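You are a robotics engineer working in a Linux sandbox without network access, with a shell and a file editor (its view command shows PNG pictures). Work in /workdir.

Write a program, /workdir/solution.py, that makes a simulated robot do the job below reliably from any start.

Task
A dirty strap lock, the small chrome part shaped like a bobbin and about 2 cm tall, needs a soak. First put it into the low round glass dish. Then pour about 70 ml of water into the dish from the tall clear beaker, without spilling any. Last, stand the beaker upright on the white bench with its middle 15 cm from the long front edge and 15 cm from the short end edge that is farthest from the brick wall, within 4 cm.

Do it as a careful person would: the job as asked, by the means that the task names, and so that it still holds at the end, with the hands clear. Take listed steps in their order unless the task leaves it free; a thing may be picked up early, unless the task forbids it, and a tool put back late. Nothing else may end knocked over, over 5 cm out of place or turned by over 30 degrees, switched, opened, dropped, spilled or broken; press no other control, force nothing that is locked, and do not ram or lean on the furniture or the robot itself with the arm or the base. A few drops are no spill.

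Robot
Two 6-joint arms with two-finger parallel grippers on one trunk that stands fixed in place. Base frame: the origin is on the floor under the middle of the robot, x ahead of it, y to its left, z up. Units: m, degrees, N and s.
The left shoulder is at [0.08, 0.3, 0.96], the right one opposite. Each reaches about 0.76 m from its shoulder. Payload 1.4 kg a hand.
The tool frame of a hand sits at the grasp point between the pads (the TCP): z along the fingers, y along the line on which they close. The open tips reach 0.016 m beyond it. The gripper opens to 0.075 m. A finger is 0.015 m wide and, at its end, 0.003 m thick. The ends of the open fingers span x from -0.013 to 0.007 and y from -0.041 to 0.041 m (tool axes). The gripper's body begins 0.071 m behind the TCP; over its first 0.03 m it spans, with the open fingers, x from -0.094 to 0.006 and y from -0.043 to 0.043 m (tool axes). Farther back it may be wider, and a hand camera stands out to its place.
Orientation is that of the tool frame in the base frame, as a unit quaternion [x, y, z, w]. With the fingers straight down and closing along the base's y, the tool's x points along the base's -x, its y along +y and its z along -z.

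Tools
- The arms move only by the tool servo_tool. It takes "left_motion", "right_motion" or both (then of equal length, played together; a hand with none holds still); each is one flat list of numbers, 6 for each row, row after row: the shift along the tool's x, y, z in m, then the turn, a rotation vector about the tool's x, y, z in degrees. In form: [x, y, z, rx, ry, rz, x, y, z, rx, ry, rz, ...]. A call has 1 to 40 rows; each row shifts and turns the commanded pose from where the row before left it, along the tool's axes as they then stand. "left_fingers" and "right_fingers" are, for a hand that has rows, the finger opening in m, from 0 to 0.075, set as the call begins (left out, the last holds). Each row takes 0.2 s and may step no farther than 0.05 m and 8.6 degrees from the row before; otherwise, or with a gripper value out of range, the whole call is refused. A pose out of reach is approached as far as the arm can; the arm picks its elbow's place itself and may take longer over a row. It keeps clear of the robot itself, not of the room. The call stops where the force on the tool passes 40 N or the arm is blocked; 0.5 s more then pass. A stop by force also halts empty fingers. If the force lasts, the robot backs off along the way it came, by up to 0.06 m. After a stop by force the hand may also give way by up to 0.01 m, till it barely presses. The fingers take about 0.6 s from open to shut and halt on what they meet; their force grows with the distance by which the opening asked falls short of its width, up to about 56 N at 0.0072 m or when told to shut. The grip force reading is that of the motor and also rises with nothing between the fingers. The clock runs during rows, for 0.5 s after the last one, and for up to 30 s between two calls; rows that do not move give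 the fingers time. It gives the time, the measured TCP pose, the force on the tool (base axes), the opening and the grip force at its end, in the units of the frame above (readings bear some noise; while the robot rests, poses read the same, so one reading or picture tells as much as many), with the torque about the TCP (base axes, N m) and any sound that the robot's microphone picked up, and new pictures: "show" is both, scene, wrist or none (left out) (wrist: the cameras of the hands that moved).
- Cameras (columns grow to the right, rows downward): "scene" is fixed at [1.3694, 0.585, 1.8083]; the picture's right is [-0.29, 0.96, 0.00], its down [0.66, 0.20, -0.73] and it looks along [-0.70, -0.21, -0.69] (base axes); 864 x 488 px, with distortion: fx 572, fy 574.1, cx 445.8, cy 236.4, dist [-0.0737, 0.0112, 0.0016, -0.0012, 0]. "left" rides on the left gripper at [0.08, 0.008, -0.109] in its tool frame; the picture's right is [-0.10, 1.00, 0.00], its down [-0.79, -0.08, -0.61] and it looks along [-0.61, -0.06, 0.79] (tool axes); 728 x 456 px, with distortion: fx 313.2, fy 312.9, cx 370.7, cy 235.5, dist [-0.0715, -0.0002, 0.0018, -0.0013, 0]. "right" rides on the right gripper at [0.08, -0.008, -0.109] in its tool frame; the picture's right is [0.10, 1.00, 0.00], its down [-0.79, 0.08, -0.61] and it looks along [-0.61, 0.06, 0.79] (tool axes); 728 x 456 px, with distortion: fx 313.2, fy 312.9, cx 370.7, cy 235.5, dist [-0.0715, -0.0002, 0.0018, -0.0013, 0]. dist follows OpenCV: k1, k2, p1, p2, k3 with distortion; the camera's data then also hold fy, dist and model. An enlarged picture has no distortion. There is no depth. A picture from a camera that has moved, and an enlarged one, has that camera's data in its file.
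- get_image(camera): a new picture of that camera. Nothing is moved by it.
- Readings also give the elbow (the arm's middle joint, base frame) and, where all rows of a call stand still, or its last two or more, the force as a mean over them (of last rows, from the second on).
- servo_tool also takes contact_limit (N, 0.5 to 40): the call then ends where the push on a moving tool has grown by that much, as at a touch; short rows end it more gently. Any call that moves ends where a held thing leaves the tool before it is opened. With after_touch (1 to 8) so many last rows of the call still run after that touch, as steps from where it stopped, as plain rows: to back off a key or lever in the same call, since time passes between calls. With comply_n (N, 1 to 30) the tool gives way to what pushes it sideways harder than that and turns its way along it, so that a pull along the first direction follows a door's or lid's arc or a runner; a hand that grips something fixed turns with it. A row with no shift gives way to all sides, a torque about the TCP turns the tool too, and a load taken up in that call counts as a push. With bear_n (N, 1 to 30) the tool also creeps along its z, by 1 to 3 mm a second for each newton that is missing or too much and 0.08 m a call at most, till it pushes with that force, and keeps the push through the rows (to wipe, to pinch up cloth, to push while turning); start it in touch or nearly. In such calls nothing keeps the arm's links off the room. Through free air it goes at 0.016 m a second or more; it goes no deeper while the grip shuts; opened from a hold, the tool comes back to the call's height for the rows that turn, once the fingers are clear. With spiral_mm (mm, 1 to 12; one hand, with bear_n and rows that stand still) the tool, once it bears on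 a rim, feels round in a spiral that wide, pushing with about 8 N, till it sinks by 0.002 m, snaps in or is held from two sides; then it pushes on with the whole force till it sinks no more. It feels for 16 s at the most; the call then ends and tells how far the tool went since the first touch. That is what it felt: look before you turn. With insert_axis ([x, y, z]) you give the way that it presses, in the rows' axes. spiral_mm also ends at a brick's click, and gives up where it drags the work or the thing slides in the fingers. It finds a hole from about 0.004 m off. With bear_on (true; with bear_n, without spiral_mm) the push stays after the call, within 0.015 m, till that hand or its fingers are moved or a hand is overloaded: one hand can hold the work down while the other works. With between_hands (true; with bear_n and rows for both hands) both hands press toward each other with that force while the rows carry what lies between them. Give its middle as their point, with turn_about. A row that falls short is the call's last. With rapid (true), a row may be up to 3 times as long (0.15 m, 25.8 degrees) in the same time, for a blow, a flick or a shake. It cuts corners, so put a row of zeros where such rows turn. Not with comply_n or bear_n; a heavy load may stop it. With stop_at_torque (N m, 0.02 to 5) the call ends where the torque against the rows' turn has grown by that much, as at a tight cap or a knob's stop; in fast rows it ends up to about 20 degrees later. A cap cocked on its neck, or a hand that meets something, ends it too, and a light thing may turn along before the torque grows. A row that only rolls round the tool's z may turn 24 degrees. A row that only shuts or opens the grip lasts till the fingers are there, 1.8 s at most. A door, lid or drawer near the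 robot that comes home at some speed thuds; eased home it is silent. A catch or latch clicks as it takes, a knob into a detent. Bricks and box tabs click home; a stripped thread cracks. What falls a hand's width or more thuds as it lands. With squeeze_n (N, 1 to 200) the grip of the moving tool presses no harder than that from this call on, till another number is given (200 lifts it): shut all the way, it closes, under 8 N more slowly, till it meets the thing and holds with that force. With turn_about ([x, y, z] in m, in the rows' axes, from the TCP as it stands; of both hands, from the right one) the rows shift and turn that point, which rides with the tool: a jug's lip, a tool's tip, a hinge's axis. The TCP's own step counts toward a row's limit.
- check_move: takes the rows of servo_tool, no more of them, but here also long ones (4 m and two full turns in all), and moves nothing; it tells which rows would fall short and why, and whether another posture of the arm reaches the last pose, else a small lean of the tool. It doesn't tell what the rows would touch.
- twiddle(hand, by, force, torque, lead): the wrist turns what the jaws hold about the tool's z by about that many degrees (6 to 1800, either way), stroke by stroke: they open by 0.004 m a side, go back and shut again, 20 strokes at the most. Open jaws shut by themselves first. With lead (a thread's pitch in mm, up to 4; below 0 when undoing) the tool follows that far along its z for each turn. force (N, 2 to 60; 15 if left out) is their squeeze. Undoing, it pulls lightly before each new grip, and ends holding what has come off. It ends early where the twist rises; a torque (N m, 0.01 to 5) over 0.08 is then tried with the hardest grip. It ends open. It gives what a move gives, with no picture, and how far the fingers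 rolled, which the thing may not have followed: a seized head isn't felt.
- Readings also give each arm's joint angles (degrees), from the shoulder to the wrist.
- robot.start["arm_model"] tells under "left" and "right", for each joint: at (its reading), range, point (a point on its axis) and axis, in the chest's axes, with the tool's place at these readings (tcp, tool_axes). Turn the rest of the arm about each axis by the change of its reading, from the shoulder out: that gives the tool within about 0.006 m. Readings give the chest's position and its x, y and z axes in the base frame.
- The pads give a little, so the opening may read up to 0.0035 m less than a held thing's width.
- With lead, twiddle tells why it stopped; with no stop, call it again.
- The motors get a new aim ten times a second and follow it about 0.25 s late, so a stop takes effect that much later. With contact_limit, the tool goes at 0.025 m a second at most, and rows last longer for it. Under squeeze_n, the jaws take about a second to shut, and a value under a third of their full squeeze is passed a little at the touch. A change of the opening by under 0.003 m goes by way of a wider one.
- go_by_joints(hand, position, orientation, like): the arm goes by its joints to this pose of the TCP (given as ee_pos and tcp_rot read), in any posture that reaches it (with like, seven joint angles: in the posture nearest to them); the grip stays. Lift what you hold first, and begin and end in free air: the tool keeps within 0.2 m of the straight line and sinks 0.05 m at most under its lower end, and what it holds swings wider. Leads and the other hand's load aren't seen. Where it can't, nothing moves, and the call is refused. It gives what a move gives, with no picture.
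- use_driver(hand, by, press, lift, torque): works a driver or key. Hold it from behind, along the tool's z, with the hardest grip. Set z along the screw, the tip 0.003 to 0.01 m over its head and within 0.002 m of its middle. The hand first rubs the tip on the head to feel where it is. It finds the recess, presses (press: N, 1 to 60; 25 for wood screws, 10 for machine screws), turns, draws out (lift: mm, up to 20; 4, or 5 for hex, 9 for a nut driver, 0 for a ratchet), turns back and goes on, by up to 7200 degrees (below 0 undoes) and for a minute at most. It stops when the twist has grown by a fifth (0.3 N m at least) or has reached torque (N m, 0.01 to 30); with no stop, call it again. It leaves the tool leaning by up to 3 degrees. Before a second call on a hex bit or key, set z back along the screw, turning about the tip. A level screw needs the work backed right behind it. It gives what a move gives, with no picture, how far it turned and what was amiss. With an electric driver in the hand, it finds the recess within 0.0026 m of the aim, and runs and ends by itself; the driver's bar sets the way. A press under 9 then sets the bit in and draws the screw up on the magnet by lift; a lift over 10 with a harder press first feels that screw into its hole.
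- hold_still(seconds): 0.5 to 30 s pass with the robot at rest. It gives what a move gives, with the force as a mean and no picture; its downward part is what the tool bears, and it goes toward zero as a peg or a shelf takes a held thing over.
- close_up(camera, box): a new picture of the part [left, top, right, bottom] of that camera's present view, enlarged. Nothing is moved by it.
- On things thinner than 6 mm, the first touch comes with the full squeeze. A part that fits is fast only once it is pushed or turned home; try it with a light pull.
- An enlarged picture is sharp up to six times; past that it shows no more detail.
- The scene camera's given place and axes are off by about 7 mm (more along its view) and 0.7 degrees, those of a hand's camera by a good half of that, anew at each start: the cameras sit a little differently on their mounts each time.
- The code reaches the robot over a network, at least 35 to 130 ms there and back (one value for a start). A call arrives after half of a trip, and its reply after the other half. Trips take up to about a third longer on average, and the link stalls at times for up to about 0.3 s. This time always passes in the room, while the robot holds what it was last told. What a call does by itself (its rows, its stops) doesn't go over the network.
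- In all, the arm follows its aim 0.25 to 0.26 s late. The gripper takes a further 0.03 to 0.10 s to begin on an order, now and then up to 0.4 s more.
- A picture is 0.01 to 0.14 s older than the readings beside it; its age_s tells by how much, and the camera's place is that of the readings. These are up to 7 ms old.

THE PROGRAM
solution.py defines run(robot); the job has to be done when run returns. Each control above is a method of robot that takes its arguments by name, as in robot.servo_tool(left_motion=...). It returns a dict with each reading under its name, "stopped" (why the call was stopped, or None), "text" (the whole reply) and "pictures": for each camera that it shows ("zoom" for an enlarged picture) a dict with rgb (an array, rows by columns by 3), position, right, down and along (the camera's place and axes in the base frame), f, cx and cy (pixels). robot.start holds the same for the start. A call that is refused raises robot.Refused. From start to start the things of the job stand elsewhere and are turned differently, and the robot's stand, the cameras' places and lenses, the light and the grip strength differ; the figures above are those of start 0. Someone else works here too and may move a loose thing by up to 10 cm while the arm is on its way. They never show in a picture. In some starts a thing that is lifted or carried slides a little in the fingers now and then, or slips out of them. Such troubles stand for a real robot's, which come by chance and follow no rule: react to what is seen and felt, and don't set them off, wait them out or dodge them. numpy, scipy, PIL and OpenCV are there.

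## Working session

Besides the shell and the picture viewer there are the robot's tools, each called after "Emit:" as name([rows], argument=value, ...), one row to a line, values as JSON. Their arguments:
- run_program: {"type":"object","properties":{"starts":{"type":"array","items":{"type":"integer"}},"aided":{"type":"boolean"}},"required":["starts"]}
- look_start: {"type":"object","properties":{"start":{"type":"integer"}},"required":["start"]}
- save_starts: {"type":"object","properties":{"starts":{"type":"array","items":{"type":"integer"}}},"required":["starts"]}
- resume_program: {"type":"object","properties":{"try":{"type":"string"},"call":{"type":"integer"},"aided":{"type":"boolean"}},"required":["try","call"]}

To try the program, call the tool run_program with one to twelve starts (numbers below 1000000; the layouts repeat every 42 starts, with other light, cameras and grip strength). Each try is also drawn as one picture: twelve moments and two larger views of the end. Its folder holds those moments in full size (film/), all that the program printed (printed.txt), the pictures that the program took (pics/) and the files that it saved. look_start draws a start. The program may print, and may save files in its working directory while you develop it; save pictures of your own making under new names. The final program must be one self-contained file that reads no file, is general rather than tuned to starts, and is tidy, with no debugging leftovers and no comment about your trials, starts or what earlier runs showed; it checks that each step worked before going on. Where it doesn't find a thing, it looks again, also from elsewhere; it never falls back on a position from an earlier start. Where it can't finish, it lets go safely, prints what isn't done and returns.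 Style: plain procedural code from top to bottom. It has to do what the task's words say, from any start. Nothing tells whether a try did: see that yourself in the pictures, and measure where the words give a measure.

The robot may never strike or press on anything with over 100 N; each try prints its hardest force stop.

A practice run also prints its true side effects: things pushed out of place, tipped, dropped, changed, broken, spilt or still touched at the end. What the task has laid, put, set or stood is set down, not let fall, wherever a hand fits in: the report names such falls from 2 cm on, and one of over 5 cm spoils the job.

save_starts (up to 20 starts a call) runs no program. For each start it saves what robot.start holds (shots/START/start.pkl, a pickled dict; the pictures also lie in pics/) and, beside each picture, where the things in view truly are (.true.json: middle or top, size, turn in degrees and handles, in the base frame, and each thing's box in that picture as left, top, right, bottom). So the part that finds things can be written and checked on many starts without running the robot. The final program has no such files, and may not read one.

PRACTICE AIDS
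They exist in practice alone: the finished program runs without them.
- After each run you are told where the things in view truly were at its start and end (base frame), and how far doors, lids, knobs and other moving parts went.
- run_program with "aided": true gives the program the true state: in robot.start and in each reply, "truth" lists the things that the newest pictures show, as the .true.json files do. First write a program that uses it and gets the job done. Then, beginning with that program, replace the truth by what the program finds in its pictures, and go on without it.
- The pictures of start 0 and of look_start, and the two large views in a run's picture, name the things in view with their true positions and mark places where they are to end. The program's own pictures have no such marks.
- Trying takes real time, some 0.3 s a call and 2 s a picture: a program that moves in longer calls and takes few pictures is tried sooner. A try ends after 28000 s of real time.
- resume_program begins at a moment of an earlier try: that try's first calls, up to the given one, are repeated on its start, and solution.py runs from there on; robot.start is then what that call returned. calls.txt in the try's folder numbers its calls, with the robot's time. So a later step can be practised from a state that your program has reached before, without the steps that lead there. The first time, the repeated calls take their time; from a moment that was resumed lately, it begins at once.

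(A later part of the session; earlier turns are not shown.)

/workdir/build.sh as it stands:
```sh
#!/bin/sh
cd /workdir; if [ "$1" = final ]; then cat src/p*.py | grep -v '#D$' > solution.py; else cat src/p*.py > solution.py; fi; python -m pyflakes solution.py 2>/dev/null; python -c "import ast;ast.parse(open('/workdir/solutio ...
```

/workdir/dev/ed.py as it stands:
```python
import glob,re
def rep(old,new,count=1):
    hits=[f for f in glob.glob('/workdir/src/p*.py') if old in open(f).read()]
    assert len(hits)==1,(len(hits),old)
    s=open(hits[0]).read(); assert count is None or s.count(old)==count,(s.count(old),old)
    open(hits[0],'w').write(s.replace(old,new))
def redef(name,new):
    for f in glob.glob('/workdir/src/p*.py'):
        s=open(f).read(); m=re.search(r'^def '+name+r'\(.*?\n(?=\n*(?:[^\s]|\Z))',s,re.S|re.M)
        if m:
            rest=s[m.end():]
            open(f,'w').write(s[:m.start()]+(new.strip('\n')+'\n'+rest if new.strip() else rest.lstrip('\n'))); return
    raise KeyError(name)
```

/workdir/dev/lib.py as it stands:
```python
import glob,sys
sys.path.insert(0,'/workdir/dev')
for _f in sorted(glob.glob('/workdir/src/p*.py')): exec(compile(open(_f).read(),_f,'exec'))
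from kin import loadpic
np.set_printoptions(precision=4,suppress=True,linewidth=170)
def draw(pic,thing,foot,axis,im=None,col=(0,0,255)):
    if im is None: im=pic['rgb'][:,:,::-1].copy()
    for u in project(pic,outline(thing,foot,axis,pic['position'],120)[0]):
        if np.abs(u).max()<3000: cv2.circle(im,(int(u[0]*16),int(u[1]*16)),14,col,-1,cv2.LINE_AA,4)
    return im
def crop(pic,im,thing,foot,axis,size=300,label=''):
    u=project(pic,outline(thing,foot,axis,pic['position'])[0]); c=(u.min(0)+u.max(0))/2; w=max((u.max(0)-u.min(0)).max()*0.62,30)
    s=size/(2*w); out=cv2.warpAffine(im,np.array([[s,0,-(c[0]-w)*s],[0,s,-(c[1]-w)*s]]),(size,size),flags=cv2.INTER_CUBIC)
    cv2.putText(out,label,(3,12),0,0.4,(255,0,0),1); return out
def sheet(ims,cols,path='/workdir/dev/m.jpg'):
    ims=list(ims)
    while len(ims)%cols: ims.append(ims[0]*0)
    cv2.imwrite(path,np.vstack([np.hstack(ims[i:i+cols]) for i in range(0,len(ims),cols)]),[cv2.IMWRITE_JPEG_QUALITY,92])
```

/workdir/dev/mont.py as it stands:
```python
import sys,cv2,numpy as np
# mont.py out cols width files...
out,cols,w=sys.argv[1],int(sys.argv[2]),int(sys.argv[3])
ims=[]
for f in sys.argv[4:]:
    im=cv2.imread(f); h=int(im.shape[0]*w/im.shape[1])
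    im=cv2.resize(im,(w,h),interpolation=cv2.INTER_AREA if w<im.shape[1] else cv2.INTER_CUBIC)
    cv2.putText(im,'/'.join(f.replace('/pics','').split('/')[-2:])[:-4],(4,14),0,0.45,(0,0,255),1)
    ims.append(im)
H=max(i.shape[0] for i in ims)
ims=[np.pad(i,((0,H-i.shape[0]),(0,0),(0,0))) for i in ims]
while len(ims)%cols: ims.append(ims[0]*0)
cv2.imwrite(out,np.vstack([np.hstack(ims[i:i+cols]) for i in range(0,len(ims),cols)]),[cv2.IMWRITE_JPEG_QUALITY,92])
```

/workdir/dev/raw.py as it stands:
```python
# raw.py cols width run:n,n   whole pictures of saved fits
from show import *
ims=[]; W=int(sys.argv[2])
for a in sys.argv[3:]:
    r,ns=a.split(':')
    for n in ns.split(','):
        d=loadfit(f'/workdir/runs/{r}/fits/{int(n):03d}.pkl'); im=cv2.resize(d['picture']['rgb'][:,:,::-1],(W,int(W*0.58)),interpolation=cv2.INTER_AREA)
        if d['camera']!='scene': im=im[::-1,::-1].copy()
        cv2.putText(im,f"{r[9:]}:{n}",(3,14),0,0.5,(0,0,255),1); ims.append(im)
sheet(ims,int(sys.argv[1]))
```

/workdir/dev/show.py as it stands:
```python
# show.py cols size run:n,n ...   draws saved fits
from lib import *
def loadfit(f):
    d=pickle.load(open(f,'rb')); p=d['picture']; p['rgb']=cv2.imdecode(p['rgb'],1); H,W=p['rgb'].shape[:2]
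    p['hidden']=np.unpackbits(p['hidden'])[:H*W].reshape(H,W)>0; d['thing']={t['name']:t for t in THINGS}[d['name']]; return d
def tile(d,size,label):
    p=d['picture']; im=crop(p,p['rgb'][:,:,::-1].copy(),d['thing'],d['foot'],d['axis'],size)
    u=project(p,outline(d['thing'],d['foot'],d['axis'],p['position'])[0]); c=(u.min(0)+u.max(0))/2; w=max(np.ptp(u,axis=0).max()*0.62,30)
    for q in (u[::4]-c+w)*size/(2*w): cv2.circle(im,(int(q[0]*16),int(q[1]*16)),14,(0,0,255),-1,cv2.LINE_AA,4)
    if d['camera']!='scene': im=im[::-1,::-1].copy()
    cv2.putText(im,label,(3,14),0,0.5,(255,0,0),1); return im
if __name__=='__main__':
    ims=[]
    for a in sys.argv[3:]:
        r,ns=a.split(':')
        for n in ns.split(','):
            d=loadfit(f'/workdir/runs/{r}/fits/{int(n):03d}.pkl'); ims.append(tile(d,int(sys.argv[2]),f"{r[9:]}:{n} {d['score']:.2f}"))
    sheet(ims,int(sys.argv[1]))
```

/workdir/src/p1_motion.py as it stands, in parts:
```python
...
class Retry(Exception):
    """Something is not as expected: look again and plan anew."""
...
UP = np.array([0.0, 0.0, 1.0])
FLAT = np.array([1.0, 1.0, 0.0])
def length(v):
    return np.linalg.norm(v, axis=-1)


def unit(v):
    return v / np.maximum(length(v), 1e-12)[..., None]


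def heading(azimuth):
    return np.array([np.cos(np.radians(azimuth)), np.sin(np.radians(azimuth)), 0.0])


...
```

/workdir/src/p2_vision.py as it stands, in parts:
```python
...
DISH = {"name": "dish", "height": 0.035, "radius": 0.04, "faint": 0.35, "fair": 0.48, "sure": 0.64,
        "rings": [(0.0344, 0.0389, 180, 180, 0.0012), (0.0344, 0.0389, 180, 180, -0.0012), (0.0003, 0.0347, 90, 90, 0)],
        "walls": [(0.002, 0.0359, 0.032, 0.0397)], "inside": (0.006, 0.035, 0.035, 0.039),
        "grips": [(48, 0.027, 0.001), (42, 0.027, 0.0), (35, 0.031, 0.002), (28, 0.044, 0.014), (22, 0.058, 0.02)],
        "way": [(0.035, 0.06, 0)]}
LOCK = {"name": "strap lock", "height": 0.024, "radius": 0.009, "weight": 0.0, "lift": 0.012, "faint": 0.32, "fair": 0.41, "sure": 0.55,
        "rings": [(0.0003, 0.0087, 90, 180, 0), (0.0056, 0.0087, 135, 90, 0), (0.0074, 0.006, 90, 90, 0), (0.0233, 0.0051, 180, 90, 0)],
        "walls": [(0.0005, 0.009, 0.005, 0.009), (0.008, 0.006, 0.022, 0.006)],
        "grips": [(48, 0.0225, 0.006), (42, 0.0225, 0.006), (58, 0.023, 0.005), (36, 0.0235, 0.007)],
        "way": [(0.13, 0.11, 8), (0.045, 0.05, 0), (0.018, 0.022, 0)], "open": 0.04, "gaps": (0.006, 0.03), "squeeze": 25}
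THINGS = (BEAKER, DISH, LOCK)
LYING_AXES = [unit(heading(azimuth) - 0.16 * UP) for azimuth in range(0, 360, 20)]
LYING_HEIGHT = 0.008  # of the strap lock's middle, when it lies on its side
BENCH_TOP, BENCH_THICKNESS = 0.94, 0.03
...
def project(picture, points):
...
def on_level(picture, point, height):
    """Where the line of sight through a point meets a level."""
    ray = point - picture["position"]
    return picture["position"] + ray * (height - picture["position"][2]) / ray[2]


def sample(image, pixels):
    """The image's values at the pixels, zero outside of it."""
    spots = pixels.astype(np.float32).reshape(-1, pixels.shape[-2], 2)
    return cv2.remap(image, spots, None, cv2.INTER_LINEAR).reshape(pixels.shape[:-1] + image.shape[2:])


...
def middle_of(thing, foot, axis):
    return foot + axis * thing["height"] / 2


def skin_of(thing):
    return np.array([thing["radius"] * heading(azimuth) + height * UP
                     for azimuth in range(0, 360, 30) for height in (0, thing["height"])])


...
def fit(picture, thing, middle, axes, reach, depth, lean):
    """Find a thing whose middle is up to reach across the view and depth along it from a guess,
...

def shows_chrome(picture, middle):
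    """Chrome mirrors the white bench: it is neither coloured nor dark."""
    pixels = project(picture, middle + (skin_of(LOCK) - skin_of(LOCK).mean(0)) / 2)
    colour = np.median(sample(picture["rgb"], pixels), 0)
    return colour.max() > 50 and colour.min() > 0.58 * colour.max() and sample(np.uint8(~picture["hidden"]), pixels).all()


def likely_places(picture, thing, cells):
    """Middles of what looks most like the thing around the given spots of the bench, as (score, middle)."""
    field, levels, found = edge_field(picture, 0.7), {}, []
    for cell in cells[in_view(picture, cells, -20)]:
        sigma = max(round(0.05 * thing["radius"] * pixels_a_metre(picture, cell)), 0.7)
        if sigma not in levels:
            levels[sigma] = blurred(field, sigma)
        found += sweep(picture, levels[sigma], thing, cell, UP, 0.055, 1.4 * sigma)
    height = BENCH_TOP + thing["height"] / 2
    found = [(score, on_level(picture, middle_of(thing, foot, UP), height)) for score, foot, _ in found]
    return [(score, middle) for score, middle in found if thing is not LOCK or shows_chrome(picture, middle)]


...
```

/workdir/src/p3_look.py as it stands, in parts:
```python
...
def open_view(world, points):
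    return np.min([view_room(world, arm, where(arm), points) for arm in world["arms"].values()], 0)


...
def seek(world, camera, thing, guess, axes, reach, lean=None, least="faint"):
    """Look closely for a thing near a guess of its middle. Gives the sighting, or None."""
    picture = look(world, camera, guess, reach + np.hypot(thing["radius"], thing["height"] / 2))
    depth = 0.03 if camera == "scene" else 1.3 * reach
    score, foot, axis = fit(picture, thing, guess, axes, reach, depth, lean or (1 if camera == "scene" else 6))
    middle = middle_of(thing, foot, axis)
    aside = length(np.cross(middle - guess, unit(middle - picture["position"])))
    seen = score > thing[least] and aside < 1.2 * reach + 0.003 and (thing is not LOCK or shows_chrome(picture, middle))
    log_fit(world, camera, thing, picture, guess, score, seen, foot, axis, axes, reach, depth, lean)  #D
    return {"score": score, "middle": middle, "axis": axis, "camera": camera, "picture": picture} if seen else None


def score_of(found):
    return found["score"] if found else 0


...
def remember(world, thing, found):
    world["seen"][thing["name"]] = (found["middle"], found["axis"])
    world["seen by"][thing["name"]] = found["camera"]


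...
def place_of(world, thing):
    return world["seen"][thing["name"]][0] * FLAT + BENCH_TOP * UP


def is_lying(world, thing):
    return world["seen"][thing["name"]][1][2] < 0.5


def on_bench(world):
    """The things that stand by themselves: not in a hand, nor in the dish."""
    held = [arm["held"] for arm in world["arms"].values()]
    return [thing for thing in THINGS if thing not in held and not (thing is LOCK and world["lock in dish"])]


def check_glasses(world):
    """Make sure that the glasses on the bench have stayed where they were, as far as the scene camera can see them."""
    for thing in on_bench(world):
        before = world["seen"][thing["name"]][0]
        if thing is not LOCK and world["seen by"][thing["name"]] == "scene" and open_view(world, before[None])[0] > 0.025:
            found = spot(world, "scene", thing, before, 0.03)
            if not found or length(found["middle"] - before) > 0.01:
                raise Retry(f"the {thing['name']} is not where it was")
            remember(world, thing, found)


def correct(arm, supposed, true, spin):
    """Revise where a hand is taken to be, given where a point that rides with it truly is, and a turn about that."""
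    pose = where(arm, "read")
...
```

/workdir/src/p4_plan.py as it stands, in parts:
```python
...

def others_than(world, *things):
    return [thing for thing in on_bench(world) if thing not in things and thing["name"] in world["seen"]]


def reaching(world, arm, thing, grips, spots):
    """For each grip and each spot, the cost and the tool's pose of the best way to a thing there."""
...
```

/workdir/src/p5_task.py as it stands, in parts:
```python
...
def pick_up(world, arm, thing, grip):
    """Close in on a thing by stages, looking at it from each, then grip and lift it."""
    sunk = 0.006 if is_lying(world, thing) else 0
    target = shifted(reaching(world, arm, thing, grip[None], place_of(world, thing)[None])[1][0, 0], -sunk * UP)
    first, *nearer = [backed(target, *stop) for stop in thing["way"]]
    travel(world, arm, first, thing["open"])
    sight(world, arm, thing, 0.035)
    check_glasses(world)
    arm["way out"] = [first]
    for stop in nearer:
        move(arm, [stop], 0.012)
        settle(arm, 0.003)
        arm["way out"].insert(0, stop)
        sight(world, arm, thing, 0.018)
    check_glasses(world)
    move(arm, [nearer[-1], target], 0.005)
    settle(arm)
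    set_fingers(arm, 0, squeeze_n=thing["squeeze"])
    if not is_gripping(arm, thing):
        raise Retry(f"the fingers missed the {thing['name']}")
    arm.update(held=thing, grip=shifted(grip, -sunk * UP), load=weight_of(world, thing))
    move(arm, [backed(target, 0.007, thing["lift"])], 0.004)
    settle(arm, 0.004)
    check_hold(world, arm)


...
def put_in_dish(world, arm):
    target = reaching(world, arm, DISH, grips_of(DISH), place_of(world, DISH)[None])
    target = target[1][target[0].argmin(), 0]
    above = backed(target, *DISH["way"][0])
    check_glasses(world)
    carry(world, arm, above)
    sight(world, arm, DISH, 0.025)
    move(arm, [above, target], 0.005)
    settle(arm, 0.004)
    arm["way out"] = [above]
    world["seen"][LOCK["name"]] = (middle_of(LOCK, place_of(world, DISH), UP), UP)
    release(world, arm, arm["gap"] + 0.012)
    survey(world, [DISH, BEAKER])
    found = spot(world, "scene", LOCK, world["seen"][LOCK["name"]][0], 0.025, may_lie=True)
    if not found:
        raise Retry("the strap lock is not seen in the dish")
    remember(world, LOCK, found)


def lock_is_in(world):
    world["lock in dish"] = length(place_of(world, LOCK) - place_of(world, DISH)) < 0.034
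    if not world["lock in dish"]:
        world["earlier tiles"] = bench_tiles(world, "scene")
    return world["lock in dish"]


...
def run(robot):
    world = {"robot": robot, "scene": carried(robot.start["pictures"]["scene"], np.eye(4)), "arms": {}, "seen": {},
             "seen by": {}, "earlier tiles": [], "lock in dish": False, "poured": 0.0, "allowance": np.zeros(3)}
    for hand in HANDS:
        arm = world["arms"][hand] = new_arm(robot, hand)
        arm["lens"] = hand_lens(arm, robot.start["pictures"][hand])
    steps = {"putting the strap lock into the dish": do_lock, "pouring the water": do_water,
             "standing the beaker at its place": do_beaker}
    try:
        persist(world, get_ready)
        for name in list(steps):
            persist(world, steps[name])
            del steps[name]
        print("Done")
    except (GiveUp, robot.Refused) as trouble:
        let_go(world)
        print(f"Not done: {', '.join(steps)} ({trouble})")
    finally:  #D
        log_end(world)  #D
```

```bash
cd /workdir; tail -12 runs/028_start152/log.txt | cut -c1-150; echo; grep -B3 -A5 RETRY runs/028_start129/log.txt | cut -c1-150; echo; grep -E "dish .* d " runs/028_start133/log.txt | head -12 | cut -c1-100; python dev/mont.py dev/m2.jpg 4 400 runs/028_*/end.jpg
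```

```text
79.6 #20 scene beaker 0.64/1.00 d [-1.8  2.3  2.3] lean 0.7
79.6 #21 scene dish 0.68/1.00 d [ 0.7 -0.9 -0.8] lean 0.6
83.0 #22 scene beaker 0.67/1.00 d [-1.1  1.4  1.9] lean 0.6
83.0 #23 scene dish 0.68/0.93 d [ 0.1 -0.2 -0.2] lean 0.7
84.6 #24 left dish 0.59/0.81 d [-2.4 -0.1  0.2] lean 2.5
84.6   shift left [17.2  9.7  2.2] twist [-0.1  0.4  1.5]
93.3 route left [0.3 0. ] 0.3 [[64, 3, 106], [54, 7, 110], [49, 13, 110], [38, 27, 111], [29, 38, 111]]
98.6 #25 scene dish 0.69/1.00 d [-0.2  0.2  0.2] lean 0.6
98.6 #26 scene beaker 0.73/1.00 d [-0.4  0.5  0.5] lean 0.5
98.6 #27 scene strap lock 0.38/1.00 d [12.4  1.9 28.2] lean 0.2
98.6 #28 scene strap lock 0.44/1.00 d [19.2 -8.8 12.5] lean 110.5
98.6 choose strap lock 18368.6 right [-7.   0.  23.5] 36 None

100.2 #26 left beaker 0.57/1.00 d [-10.2   3.2   3.3] lean 2.0
100.2   shift left [ 6.8 -8.1 14.6] twist [ 0.6 -5.  -0.4]
100.2 #27 scene beaker 0.43/0.81 d [-26.5   4.4  13. ] lean 0.1
100.2 RETRY the beaker is not where it was
100.2 route left [0. 0.] 0.0 [[48, 24, 107], [45, 28, 107], [40, 31, 108], [35, 35, 109], [29, 40, 110]]
104.9 #28 scene beaker 0.74/1.00 d [-6.2  0.3 17.9] lean 0.2
104.9 #29 scene dish 0.73/1.00 d [-2.   1.9  8.1] lean 0.3
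104.9 choose beaker 5.5 left [-2.  0. 64.] 28 [47.8 13.  94. ]
104.9 route left [0. 0.] 0.0 [[29, 40, 110], [35, 35, 109], [40, 31, 108], [44, 27, 107], [48, 24, 107]]
109.1 #30 left beaker 0.53/1.00 d [-0.2  2.4 -7.7] lean 1.9
109.1   shift left [12.  -6.8 -4.7] twist [-0.1 -1.3  0.1]
109.1 #31 scene beaker 0.48/0.64 d [-27.    6.3  19.2] lean 0.3
109.1 RETRY the beaker is not where it was
109.1 route left [0. 0.] 0.0 [[48, 24, 107], [45, 28, 107], [40, 31, 108], [35, 35, 109], [29, 40, 110]]
113.9 #32 scene beaker 0.73/1.00 d [-5.9  0.4 17. ] lean 0.2
113.9 #33 scene dish 0.73/1.00 d [-2.   1.8  7.7] lean 0.3
113.9 choose beaker 5.5 left [-2.  0. 64.] 28 [47.8 13.  94. ]
113.9 route left [0. 0.] 0.0 [[29, 40, 110], [35, 35, 109], [40, 31, 108], [44, 27, 107], [48, 24, 107]]

12.9 #2 scene dish 0.77/1.00 d [-0.7 -4.4  9.1] lean 0.5
26.6 #4 right dish 0.76/1.00 d [-15.6  24.2   9.8] lean 2.0
43.7 #9 scene dish 0.77/1.00 d [-0.  -4.2  9.4] lean 0.6
61.2 #20 scene dish 0.76/1.00 d [ 0.  -4.1  9.3] lean 0.6
67.5 #23 scene dish 0.69/0.91 d [ 0.  -5.8 13.7] lean 0.6
76.3 #24 scene dish 0.69/0.89 d [ 0.  -5.2 11.2] lean 0.7
79.3 #25 scene dish 0.73/1.00 d [-0.1 -4.2  9.3] lean 0.8
82.2 #26 scene dish 0.72/0.93 d [-0.  -4.6 10.4] lean 0.6
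83.3 #27 left dish 0.73/1.00 d [-3.3 -3.3  2.3] lean 0.6
98.7 #28 scene dish 0.76/1.00 d [-2.4 -3.3  9.7] lean 0.6
105.2 #33 scene dish 0.72/1.00 d [-0.  -4.9 11.4] lean 0.6
110.7 #36 scene dish 0.74/1.00 d [ 0.2 -4.3  9.4] lean 0.6
```

View /workdir/dev/m2.jpg

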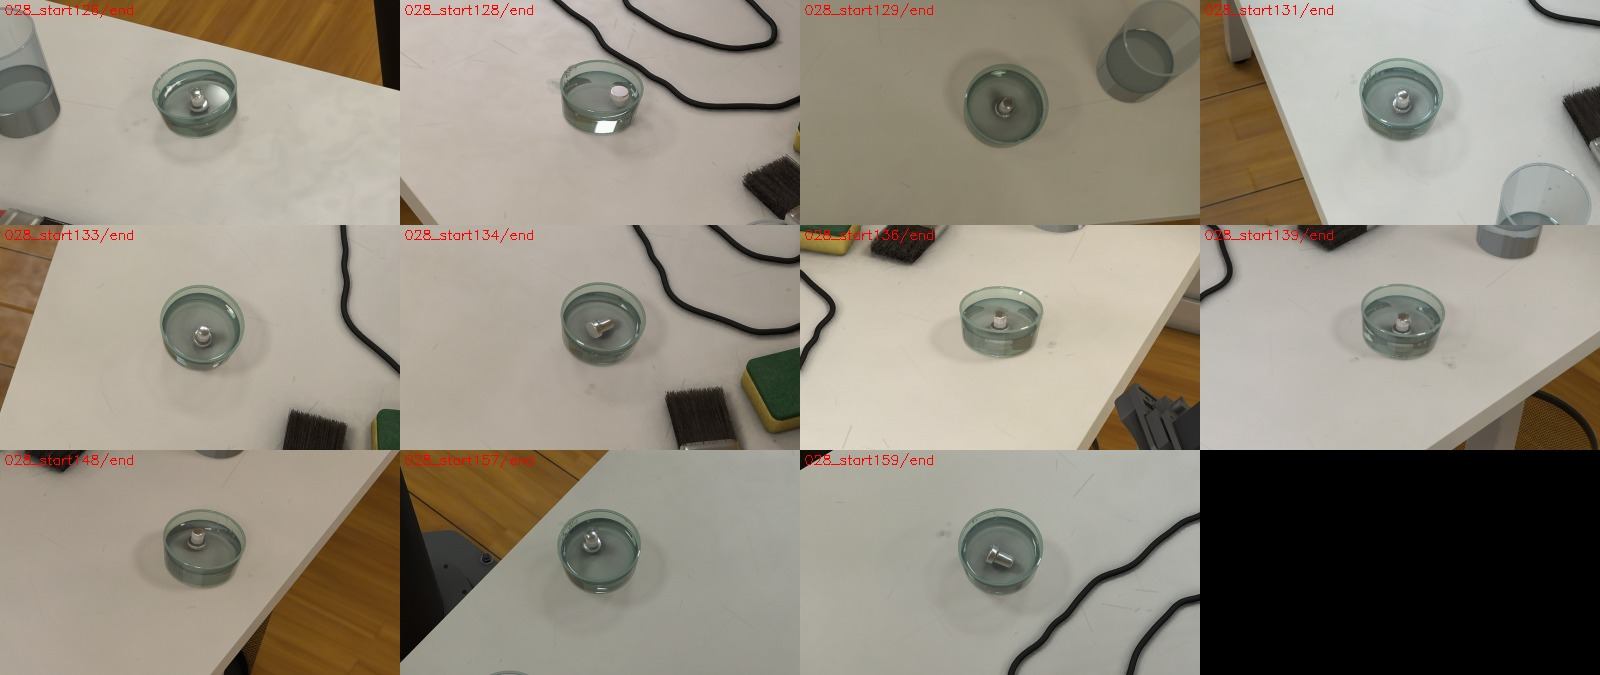

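```bash
cd /workdir/dev; grep "scene strap lock" ../runs/028_start128/log.txt | tail -2;  python raw.py 3 500 028_start152:27 028_start129:27,31; cp m.jpg m2.jpg; python show.py 5 300 028_start152:27,28 028_start129:26,27,31; python -c "
import cv2,numpy as np
cv2.imwrite('m.jpg',np.vstack([cv2.imread('m2.jpg'),cv2.imread('m.jpg')]))"; sed -n '/^113.9 route/,+14p' ../runs/028_start129/log.txt | cut -c1-120; grep -E "shift" ../runs/028_start129/log.txt | head -7
```

```text
121.6 #33 scene strap lock 0.29/1.00 NO d [22.8 -1.1 13.2] lean 0.1
121.6 #34 scene strap lock 0.41/1.00 d [27.   1.4  3.4] lean 113.2
113.9 route left [0. 0.] 0.0 [[29, 40, 110], [35, 35, 109], [40, 31, 108], [44, 27, 107], [48, 24, 107]]
118.0 #34 left beaker 0.53/1.00 d [  6.   -1.4 -10.9] lean 0.7
118.0   shift left [ 20.9 -13.1  -3.1] twist [ 1.  -3.4 -0.7]
118.0 #35 scene beaker 0.44/0.98 d [-5.8  0.7 17.3] lean 0.5
118.0 #36 scene dish 0.71/1.00 d [-2.3  2.2  9.8] lean 0.3
122.3 #37 left beaker 0.56/1.00 d [-20.4   8.5  10.4] lean 3.7
122.3   shift left [-0.3 -4.3  4.2] twist [ 0.7  0.2 -0.2]
124.1 #38 left beaker 0.55/1.00 d [-0.1  2.9  1. ] lean 0.4
124.1   shift left [-0.5 -1.5  5.1] twist [ 0.8  0.5 -0.5]
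124.1 #39 scene beaker 0.60/0.62 d [-6.3 -0.1 18.3] lean 0.2
124.1 #40 scene dish 0.71/1.00 d [-2.8  2.4 10.4] lean 0.3
132.6 #41 left beaker 0.55/0.62 d [-0.7  1.2 -0.5] lean 0.8
132.6   grip [-1.1 -0.9 64.6] [-0.8  0.1 -0. ]
132.6 choose beaker 5.5 left [-1.1 -0.9 64.6] 28 [47.8 13.  94. ]
132.6 route left [0. 0.] 0.0 [[60, 23, 102], [57, 20, 102], [54, 18, 102], [50, 15, 102], [47, 13, 102]]
16.4   shift left [ 14.7 -10.6   7.1] twist [ 0.4 -3.1 -0.3]
25.1   shift right [ 5.7 -9.6 -9.2] twist [-0.5 -3.   0.4]
52.8   shift right [ 9.9 -5.6 -9. ] twist [-0.5 -3.   0.4]
58.9   shift right [ 7.  -6.7 -7.4] twist [-0.5 -3.   0.4]
62.4   shift right [ 6.5 -6.2 -6.9] twist [-0.5 -3.   0.4]
83.1   shift right [ 3.2 -6.4 -8.1] twist [-0.5 -2.7  0.3]
100.2   shift left [ 6.8 -8.1 14.6] twist [ 0.6 -5.  -0.4]
```

View /workdir/dev/m.jpg

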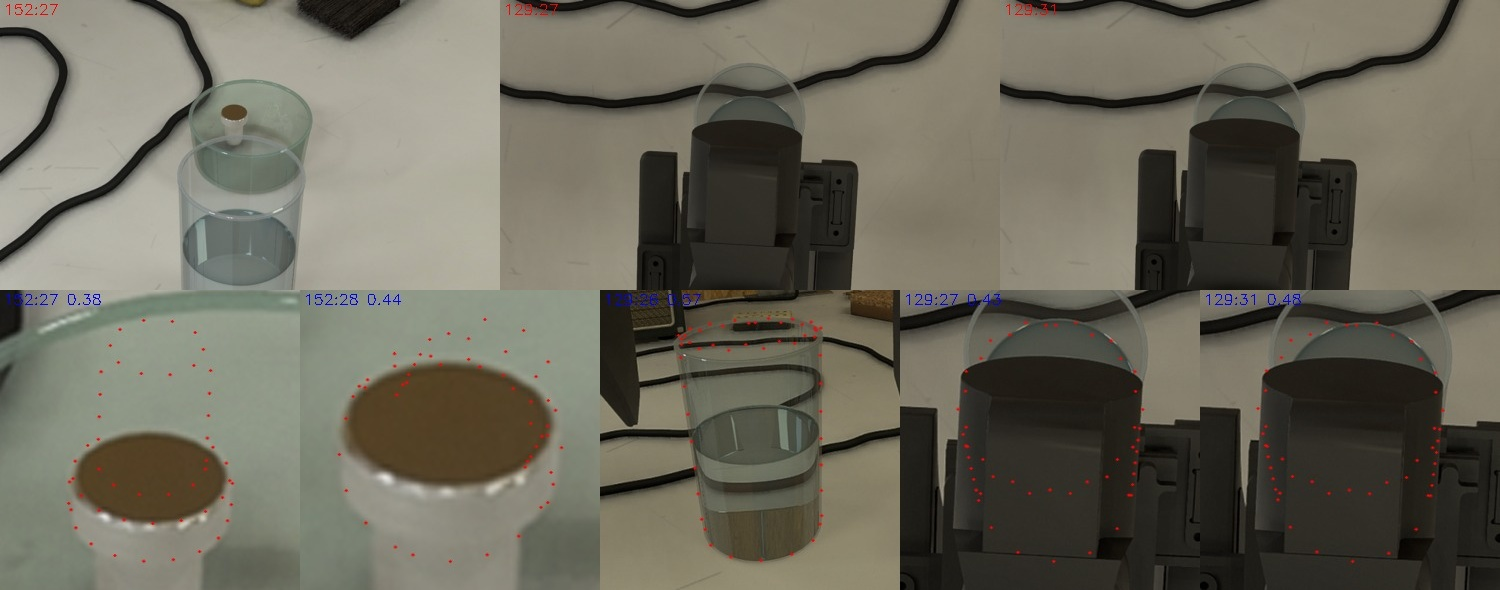

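```bash
cd /workdir/dev; cat > e1.py <<'EOF'
from ed import *
rep('''LYING_AXES = [unit(heading(azimuth) - 0.16 * UP) for azimuth in range(0, 360, 20)]''','''FALLEN_AXES = [-UP] + [unit(heading(azimuth) - 0.16 * UP) for azimuth in range(0, 360, 20)]''')
redef('spot','''
def spot(world, camera, thing, guess, reach, fallen_too=False):
    """Seek a thing that rests on the bench; the strap lock may have fallen on its side or its head."""
    found = seek(world, camera, thing, guess, [UP], reach)
    if fallen_too and thing is LOCK and score_of(found) < thing["sure"]:
        found = max(found, seek(world, camera, thing, guess, FALLEN_AXES, reach, 12), key=score_of)
    if not found:
        return None
    upness = round(found["axis"][2])
    height = BENCH_TOP + (thing["height"] / 2 if upness else LYING_HEIGHT)
    middle = on_level(found["picture"], found["middle"], height) if camera == "scene" else found["middle"]
    return {**found, "middle": middle * FLAT + height * UP, "axis": upness * UP if upness else found["axis"]}
''')
rep('may_lie','fallen_too',None)
rep('''return world["seen"][thing["name"]][1][2] < 0.5''','''return abs(world["seen"][thing["name"]][1][2]) < 0.5''')
redef('shows_chrome','''
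def may_be_lock(picture, middle, axis):
    """No hand hides the place, and but for the strap lock's flat underside, its chrome is neither coloured nor dark."""
    pixels = project(picture, middle + (skin_of(LOCK) - skin_of(LOCK).mean(0)) / 2)
    colour = np.median(sample(picture["rgb"], pixels), 0)
    pale = colour.max() > 50 and colour.min() > 0.58 * colour.max()
    return (pale or axis[2] < -0.5) and sample(np.uint8(~picture["hidden"]), pixels).all()
''')
rep('shows_chrome(picture, middle)]','may_be_lock(picture, middle, UP)]')
rep('shows_chrome(picture, middle))','may_be_lock(picture, middle, axis))')
redef('check_glasses','''
def check_glasses(world):
    """Make sure that the glasses on the bench have stayed where they were, as far as the scene camera can see them.
    An arm before a glass can set off a false alarm, so each alarm asks for a clearer view from then on."""
    for thing in others_than(world, LOCK):
        before = world["seen"][thing["name"]][0]
        if world["seen by"][thing["name"]] == "scene" and open_view(world, before[None])[0] > world["clear view"]:
            found = spot(world, "scene", thing, before, 0.03)
            if not found or length(found["middle"] - before) > 0.01:
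                world["clear view"] += 0.02
                raise Retry(f"the {thing['name']} is not seen where it was")
            remember(world, thing, found)
''')
redef('others_than','')
rep('''def check_glasses(''','''def others_than(world, *things):
    return [thing for thing in on_bench(world) if thing not in things and thing["name"] in world["seen"]]


def check_glasses(''')
rep('''"seen by": {}, ''','''"seen by": {}, "clear view": 0.03, ''')
rep('''        raise Retry("the strap lock is not seen in the dish")
    remember(world, LOCK, found)
''','''        raise Retry("the strap lock is not seen in the dish")
    if found["score"] > LOCK["sure"]:
        remember(world, LOCK, found)
''')
rep('place_of(world, DISH)) < 0.034','place_of(world, DISH)) < DISH["radius"]')
EOF
python e1.py; cd ..; ./build.sh; cd dev; cat > t16.py <<'EOF'
from show import *
import glob,time
from multiprocessing import Pool
def one(a):
    r,n=a; d=loadfit(f'/workdir/runs/{r}/fits/{n:03d}.pkl'); t=time.time()
    s,f,ax=fit(d['picture'],LOCK,d['middle'],FALLEN_AXES,min(d['reach'],0.04),min(d['depth'],0.052),12)
    m=on_level(d['picture'],middle_of(LOCK,f,ax),0.952)
    return f"{r[9:]}:{n} {d['camera']} was {d['score']:.2f} fallen {s:.2f} {ax.round(2)} off {length(m-d['middle']):.3f} {time.time()-t:.0f}s"
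jobs=[('028_start152',28),('028_start128',34),('026_start116',30),('026_start116',34),('026_start115',26),('026_start115',34)]
with Pool(2) as p: print('\n'.join(p.map(one,jobs,1)))
EOF
python t16.py
```

```text
1485 solution.py
152:28 scene was 0.44 fallen 0.58 [-0.02 -0.01 -1.  ] off 0.022 4s
128:34 scene was 0.41 fallen 0.50 [ 0.02  0.06 -1.  ] off 0.019 4s
116:30 scene was 0.26 fallen 0.44 [ 0.93 -0.36 -0.03] off 0.007 2s
116:34 scene was 0.23 fallen 0.50 [ 0.91 -0.35 -0.22] off 0.005 2s
115:26 scene was 0.26 fallen 0.41 [-0.61 -0.79 -0.06] off 0.009 11s
115:34 scene was 0.38 fallen 0.38 [-0.56 -0.83 -0.06] off 0.005 14s
```

```bash
cd /workdir && cat build.sh && wc -l src/*.py && cat src/p1_motion.py
```

```text
#!/bin/sh
cd /workdir; if [ "$1" = final ]; then cat src/p*.py | grep -v '#D$' > solution.py; else cat src/p*.py > solution.py; fi; python -m pyflakes solution.py 2>/dev/null; python -c "import ast;ast.parse(open('/workdir/solution.py').read())"; wc -l solution.py
  230 src/p1_motion.py
  251 src/p2_vision.py
  240 src/p3_look.py
  204 src/p4_plan.py
  517 src/p5_task.py
   43 src/p6_debug.py
 1485 total
"""Put the strap lock into the dish, pour 70 ml of water on it, and stand the beaker at its place."""

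import cv2
import numpy as np
from scipy import ndimage
from scipy.spatial.transform import Rotation

WANTED_ML = 70
BEAKER_PLACE = np.array([0.15, 0.15, 0.0])  # from the bench's front edge and from its end edge


class Retry(Exception):
    """Something is not as expected: look again and plan anew."""


class GiveUp(Exception):
    """The job can't go on."""


# ---------------------------------------------------------------- geometry
# A pose is a 4 x 4 matrix, a path a stack of them. Lengths are in m, angles in degrees.

UP = np.array([0.0, 0.0, 1.0])
FLAT = np.array([1.0, 1.0, 0.0])


def length(v):
    return np.linalg.norm(v, axis=-1)


def unit(v):
    return v / np.maximum(length(v), 1e-12)[..., None]


def heading(azimuth):
    return np.array([np.cos(np.radians(azimuth)), np.sin(np.radians(azimuth)), 0.0])


def azimuth_of(v):
    return np.degrees(np.arctan2(v[..., 1], v[..., 0]))


def turn(vectors):
    return Rotation.from_rotvec(np.reshape(vectors, (-1, 3)), degrees=True).as_matrix().reshape(np.shape(vectors) + (3,))


def turn_between(a, b):
    return Rotation.from_matrix(b[:3, :3] @ a[:3, :3].T).as_rotvec(degrees=True)


def make_pose(place, axes):
    pose = np.zeros(np.broadcast_shapes(np.shape(place)[:-1], np.shape(axes)[:-2]) + (4, 4))
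    pose[..., :3, :3], pose[..., :3, 3], pose[..., 3, 3] = axes, place, 1
    return pose


def tool_axes(azimuth, pitch):
    """The fingers point toward the azimuth, by the pitch below level."""
    return Rotation.from_euler("ZY", [azimuth, 90 + pitch], degrees=True).as_matrix()


def shifted(pose, shift):
    return make_pose(pose[..., :3, 3] + shift, pose[..., :3, :3])


def backed(pose, back, up, dip=0):
    """A tool pose drawn back on the level, raised, and with its fingers dipped."""
    return shifted(pose, up * UP - back * unit(pose[..., :3, 2] * FLAT)) @ make_pose(np.zeros(3), turn([0, dip, 0]))


def apply(pose, points):
    if np.ndim(points) == 1:
        return pose[..., :3, :3] @ points + pose[..., :3, 3]
    return points @ np.swapaxes(pose[..., :3, :3], -1, -2) + pose[..., None, :3, 3]


def between(a, b, parts):
    parts = parts[:, None]
    return make_pose(a[:3, 3] + parts * (b - a)[:3, 3], turn(parts * turn_between(a, b)) @ a[:3, :3])


def straight(poses, step, swing):
    """A path along straight lines through the poses, without the first."""
    path = []
    for a, b in zip(poses[:-1], poses[1:]):
        count = int(max(length((b - a)[:3, 3]) / step, length(turn_between(a, b)) / swing)) + 1
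        path.append(between(a, b, np.arange(1, count + 1) / count))
    return np.concatenate(path)


def best_of(found, keep):
    return sorted(found, key=lambda one: -one[0])[:keep]


# ---------------------------------------------------------------- the arms

HANDS = ("left", "right")
SIDE = {"left": 1, "right": -1}
OTHER = {"left": "right", "right": "left"}
TURRET = {"left": np.array([0.06, 0.3, 0.96]), "right": np.array([0.06, -0.3, 0.96])}
SHOULDER, UPPER_ARM, FOREARM, WRIST, CRANK = 0.02, 0.264, 0.2522, 0.074, 13.77
WRIST_TO_TCP = np.array([0.044, 0.0, 0.166])
JOINT_MIN = np.array([-140, -86, CRANK, -86, -86, -109])
JOINT_MAX = np.array([140, 116, 173, 87.5, 86, 109])
STIFFNESS = np.radians([80, 80, 90, 12, 12, 12])  # N m a degree
FRICTION_LAG = np.array([0.25, 0.6, 0.6, 0.5, 0.35, 0.35])
WIDE_OPEN = 0.075


def arm_chain(hand, joints):
    """For rows of joint angles: the tool's poses, a point on each joint, and its axis."""
    q = np.radians(joints)
    out = np.stack([np.cos(q[:, 0]), np.sin(q[:, 0]), 0 * q[:, 0]], -1)
    across = np.cross(UP, out)
    leans = (q[:, 1], q[:, 1] + q[:, 2] - np.radians(CRANK), q[:, 1:4].sum(1))
    points = [TURRET[hand] + 0 * out, TURRET[hand] + SHOULDER * out]
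    for link, lean in zip((UPPER_ARM, FOREARM, WRIST), leans):
        points.append(points[-1] + link * (np.sin(lean)[:, None] * out + np.cos(lean)[:, None] * UP))
    wrist = Rotation.from_euler("ZYX", np.stack([q[:, 0], leans[2], q[:, 4]], -1)).as_matrix()
    axes = wrist @ turn(joints[:, 5:] * UP)
    spins = [UP + 0 * out, across, across, across, wrist[:, :, 0], wrist[:, :, 2]]
    poses = make_pose(points[-1] + axes @ WRIST_TO_TCP, axes)
    return poses, np.stack(points + points[-1:], 1), np.stack(spins, 1)


def joints_for(hand, poses):
    """Joint angles for poses, and by how much the stretched arm falls short of each."""
    w = apply(poses, -WRIST_TO_TCP) - TURRET[hand]
    out = unit(w * FLAT)
    across = np.einsum("...i,...ij->...j", np.cross(UP, out), poses[..., :3, :3])
    lean = np.arctan2((out * poses[..., :3, 2]).sum(-1), poses[..., 2, 2]) % (2 * np.pi)
    r = length(w * FLAT) - SHOULDER - WRIST * np.sin(lean)
    h = w[..., 2] - WRIST * np.cos(lean)
    bend = np.arccos(np.clip((r * r + h * h - UPPER_ARM ** 2 - FOREARM ** 2) / (2 * UPPER_ARM * FOREARM), -1, 0.99))
    shoulder = np.arctan2(r, h) - np.arctan2(FOREARM * np.sin(bend), UPPER_ARM + FOREARM * np.cos(bend))
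    elbow = bend + np.radians(CRANK)
    joints = np.stack([np.arctan2(w[..., 1], w[..., 0]), shoulder, elbow, lean - shoulder - elbow,
                       -np.arcsin(np.clip(across[..., 2], -1, 1)), np.arctan2(across[..., 0], across[..., 1])], -1)
    return np.degrees(joints), np.hypot(r, h) - UPPER_ARM - FOREARM


def take_readings(arm, reply):
    hand = arm["hand"]
    a = reply[hand + "_joint angles"]
    mirror = -SIDE[hand]
    arm["joints"] = np.array([mirror * a[0], a[1], a[3], a[4], mirror * (a[5] - 90), mirror * a[6]])
    arm["read"] = make_pose(reply[hand + "_ee_pos"], Rotation.from_quat(reply[hand + "_tcp_rot"]).as_matrix())
    arm["gap"] = reply[hand + "_finger_gap"]


def new_arm(robot, hand):
    """aim is the pose that the hand is to read, command what the motors were told so as to get there.
    shift and twist are how the readings differ from the scene camera's frame, in which all plans are made."""
    arm = {"robot": robot, "hand": hand, "held": None, "load": 0.0, "drift": np.zeros(6), "trim": np.zeros(6),
           "shift": np.zeros(3), "twist": np.eye(3), "bearings": {}, "way out": []}
    take_readings(arm, robot.start)
    arm["aim"] = arm["command"] = arm["read"]
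    return arm


def as_read(arm, poses):
    return make_pose(poses[..., :3, 3] + arm["shift"], poses[..., :3, :3] @ arm["twist"].T)


def where(arm, which="aim"):
    return make_pose(arm[which][:3, 3] - arm["shift"], arm[which][:3, :3] @ arm["twist"])


def spare_reach(arm, poses):
    return -joints_for(arm["hand"], as_read(arm, poses))[1]


def send(arm, commands, **options):
    """Play commanded poses as rows."""
    path = np.concatenate([[arm["command"]], straight([arm["command"], *commands], 0.045, 8.0)])
    steps = np.linalg.inv(path[:-1]) @ path[1:]
    rows = np.hstack([steps[:, :3, 3], Rotation.from_matrix(steps[:, :3, :3]).as_rotvec(degrees=True)])
    for batch in np.array_split(rows, (len(rows) + 39) // 40):
        reply = arm["robot"].servo_tool(**{arm["hand"] + "_motion": batch.ravel().tolist()}, **options)
        take_readings(arm, reply)
        trace(arm, reply)  #D
        if not reply["stopped"] and "short by 0.0 m" in reply["text"]:  # the robot has dropped only a turn from its command
            path[-1, :3, :3] = arm["read"][:3, :3]
        elif reply["stopped"] or "out of reach" in reply["text"]:
            arm.update(aim=arm["read"], command=arm["read"], drift=np.zeros(6), trim=np.zeros(6))
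            raise Retry(f"the {arm['hand']} arm stopped short ({reply['stopped'] or 'out of reach'})")
    arm["command"] = path[-1]


def follow(arm, path, **options):
    """Follow a path, easing the elbow, and leading each joint by what friction and the load hold it back."""
    path = as_read(arm, np.reshape(path, (-1, 4, 4)))
    joints, short = joints_for(arm["hand"], np.concatenate([[arm["aim"]], path]))
    if short[1:].max() > 0.015:
        raise Retry("a move is out of reach")
    wanted = np.concatenate([np.linspace(a, b, int(abs(b[2] - a[2]) / (3 if arm["load"] else 8)) + 2)[1:]
                             for a, b in zip(joints[:-1], joints[1:])])
    poses, points, spins = arm_chain(arm["hand"], wanted)
    sag = arm["load"] * np.cross(spins, poses[:, None, :3, 3] - points)[..., 2] / STIFFNESS
    commands = []
    for q, give, change in zip(wanted, sag, np.diff(wanted, axis=0, prepend=joints[:1])):
        arm["drift"] = np.clip(arm["drift"] + change / 0.3, -1, 1)
        arm["trim"] = arm["trim"] * np.exp(-np.abs(change).max() / 25)
        commands.append(np.clip(q + give + FRICTION_LAG * arm["drift"] + arm["trim"], JOINT_MIN, JOINT_MAX))
    arm["aim"] = path[-1]
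    send(arm, arm_chain(arm["hand"], np.array(commands))[0], **options)


def move(arm, poses, step):
    """Go in straight lines through the poses, by a step a row."""
    follow(arm, straight([where(arm), *poses], step, 1 + 180 * step))


def learn_trim(arm, gain):
    error = joints_for(arm["hand"], arm["aim"])[0] - arm["joints"]
    arm["trim"] = np.clip(arm["trim"] + gain * error, -2.5, 2.5)


def settle(arm, tolerance=0.002):
    """Nudge the joints until the hand reads what was aimed at; a degree counts like 2 mm."""
    for _ in range(3):
        if max(length((arm["aim"] - arm["read"])[:3, 3]), 0.002 * length(turn_between(arm["aim"], arm["read"]))) < tolerance:
            break
        learn_trim(arm, 0.8)
        follow(arm, where(arm))


def set_fingers(arm, gap, **options):
    """Open or shut the fingers where they stand."""
    send(arm, [arm["command"]] * 6, **{arm["hand"] + "_fingers": gap}, **options)
```

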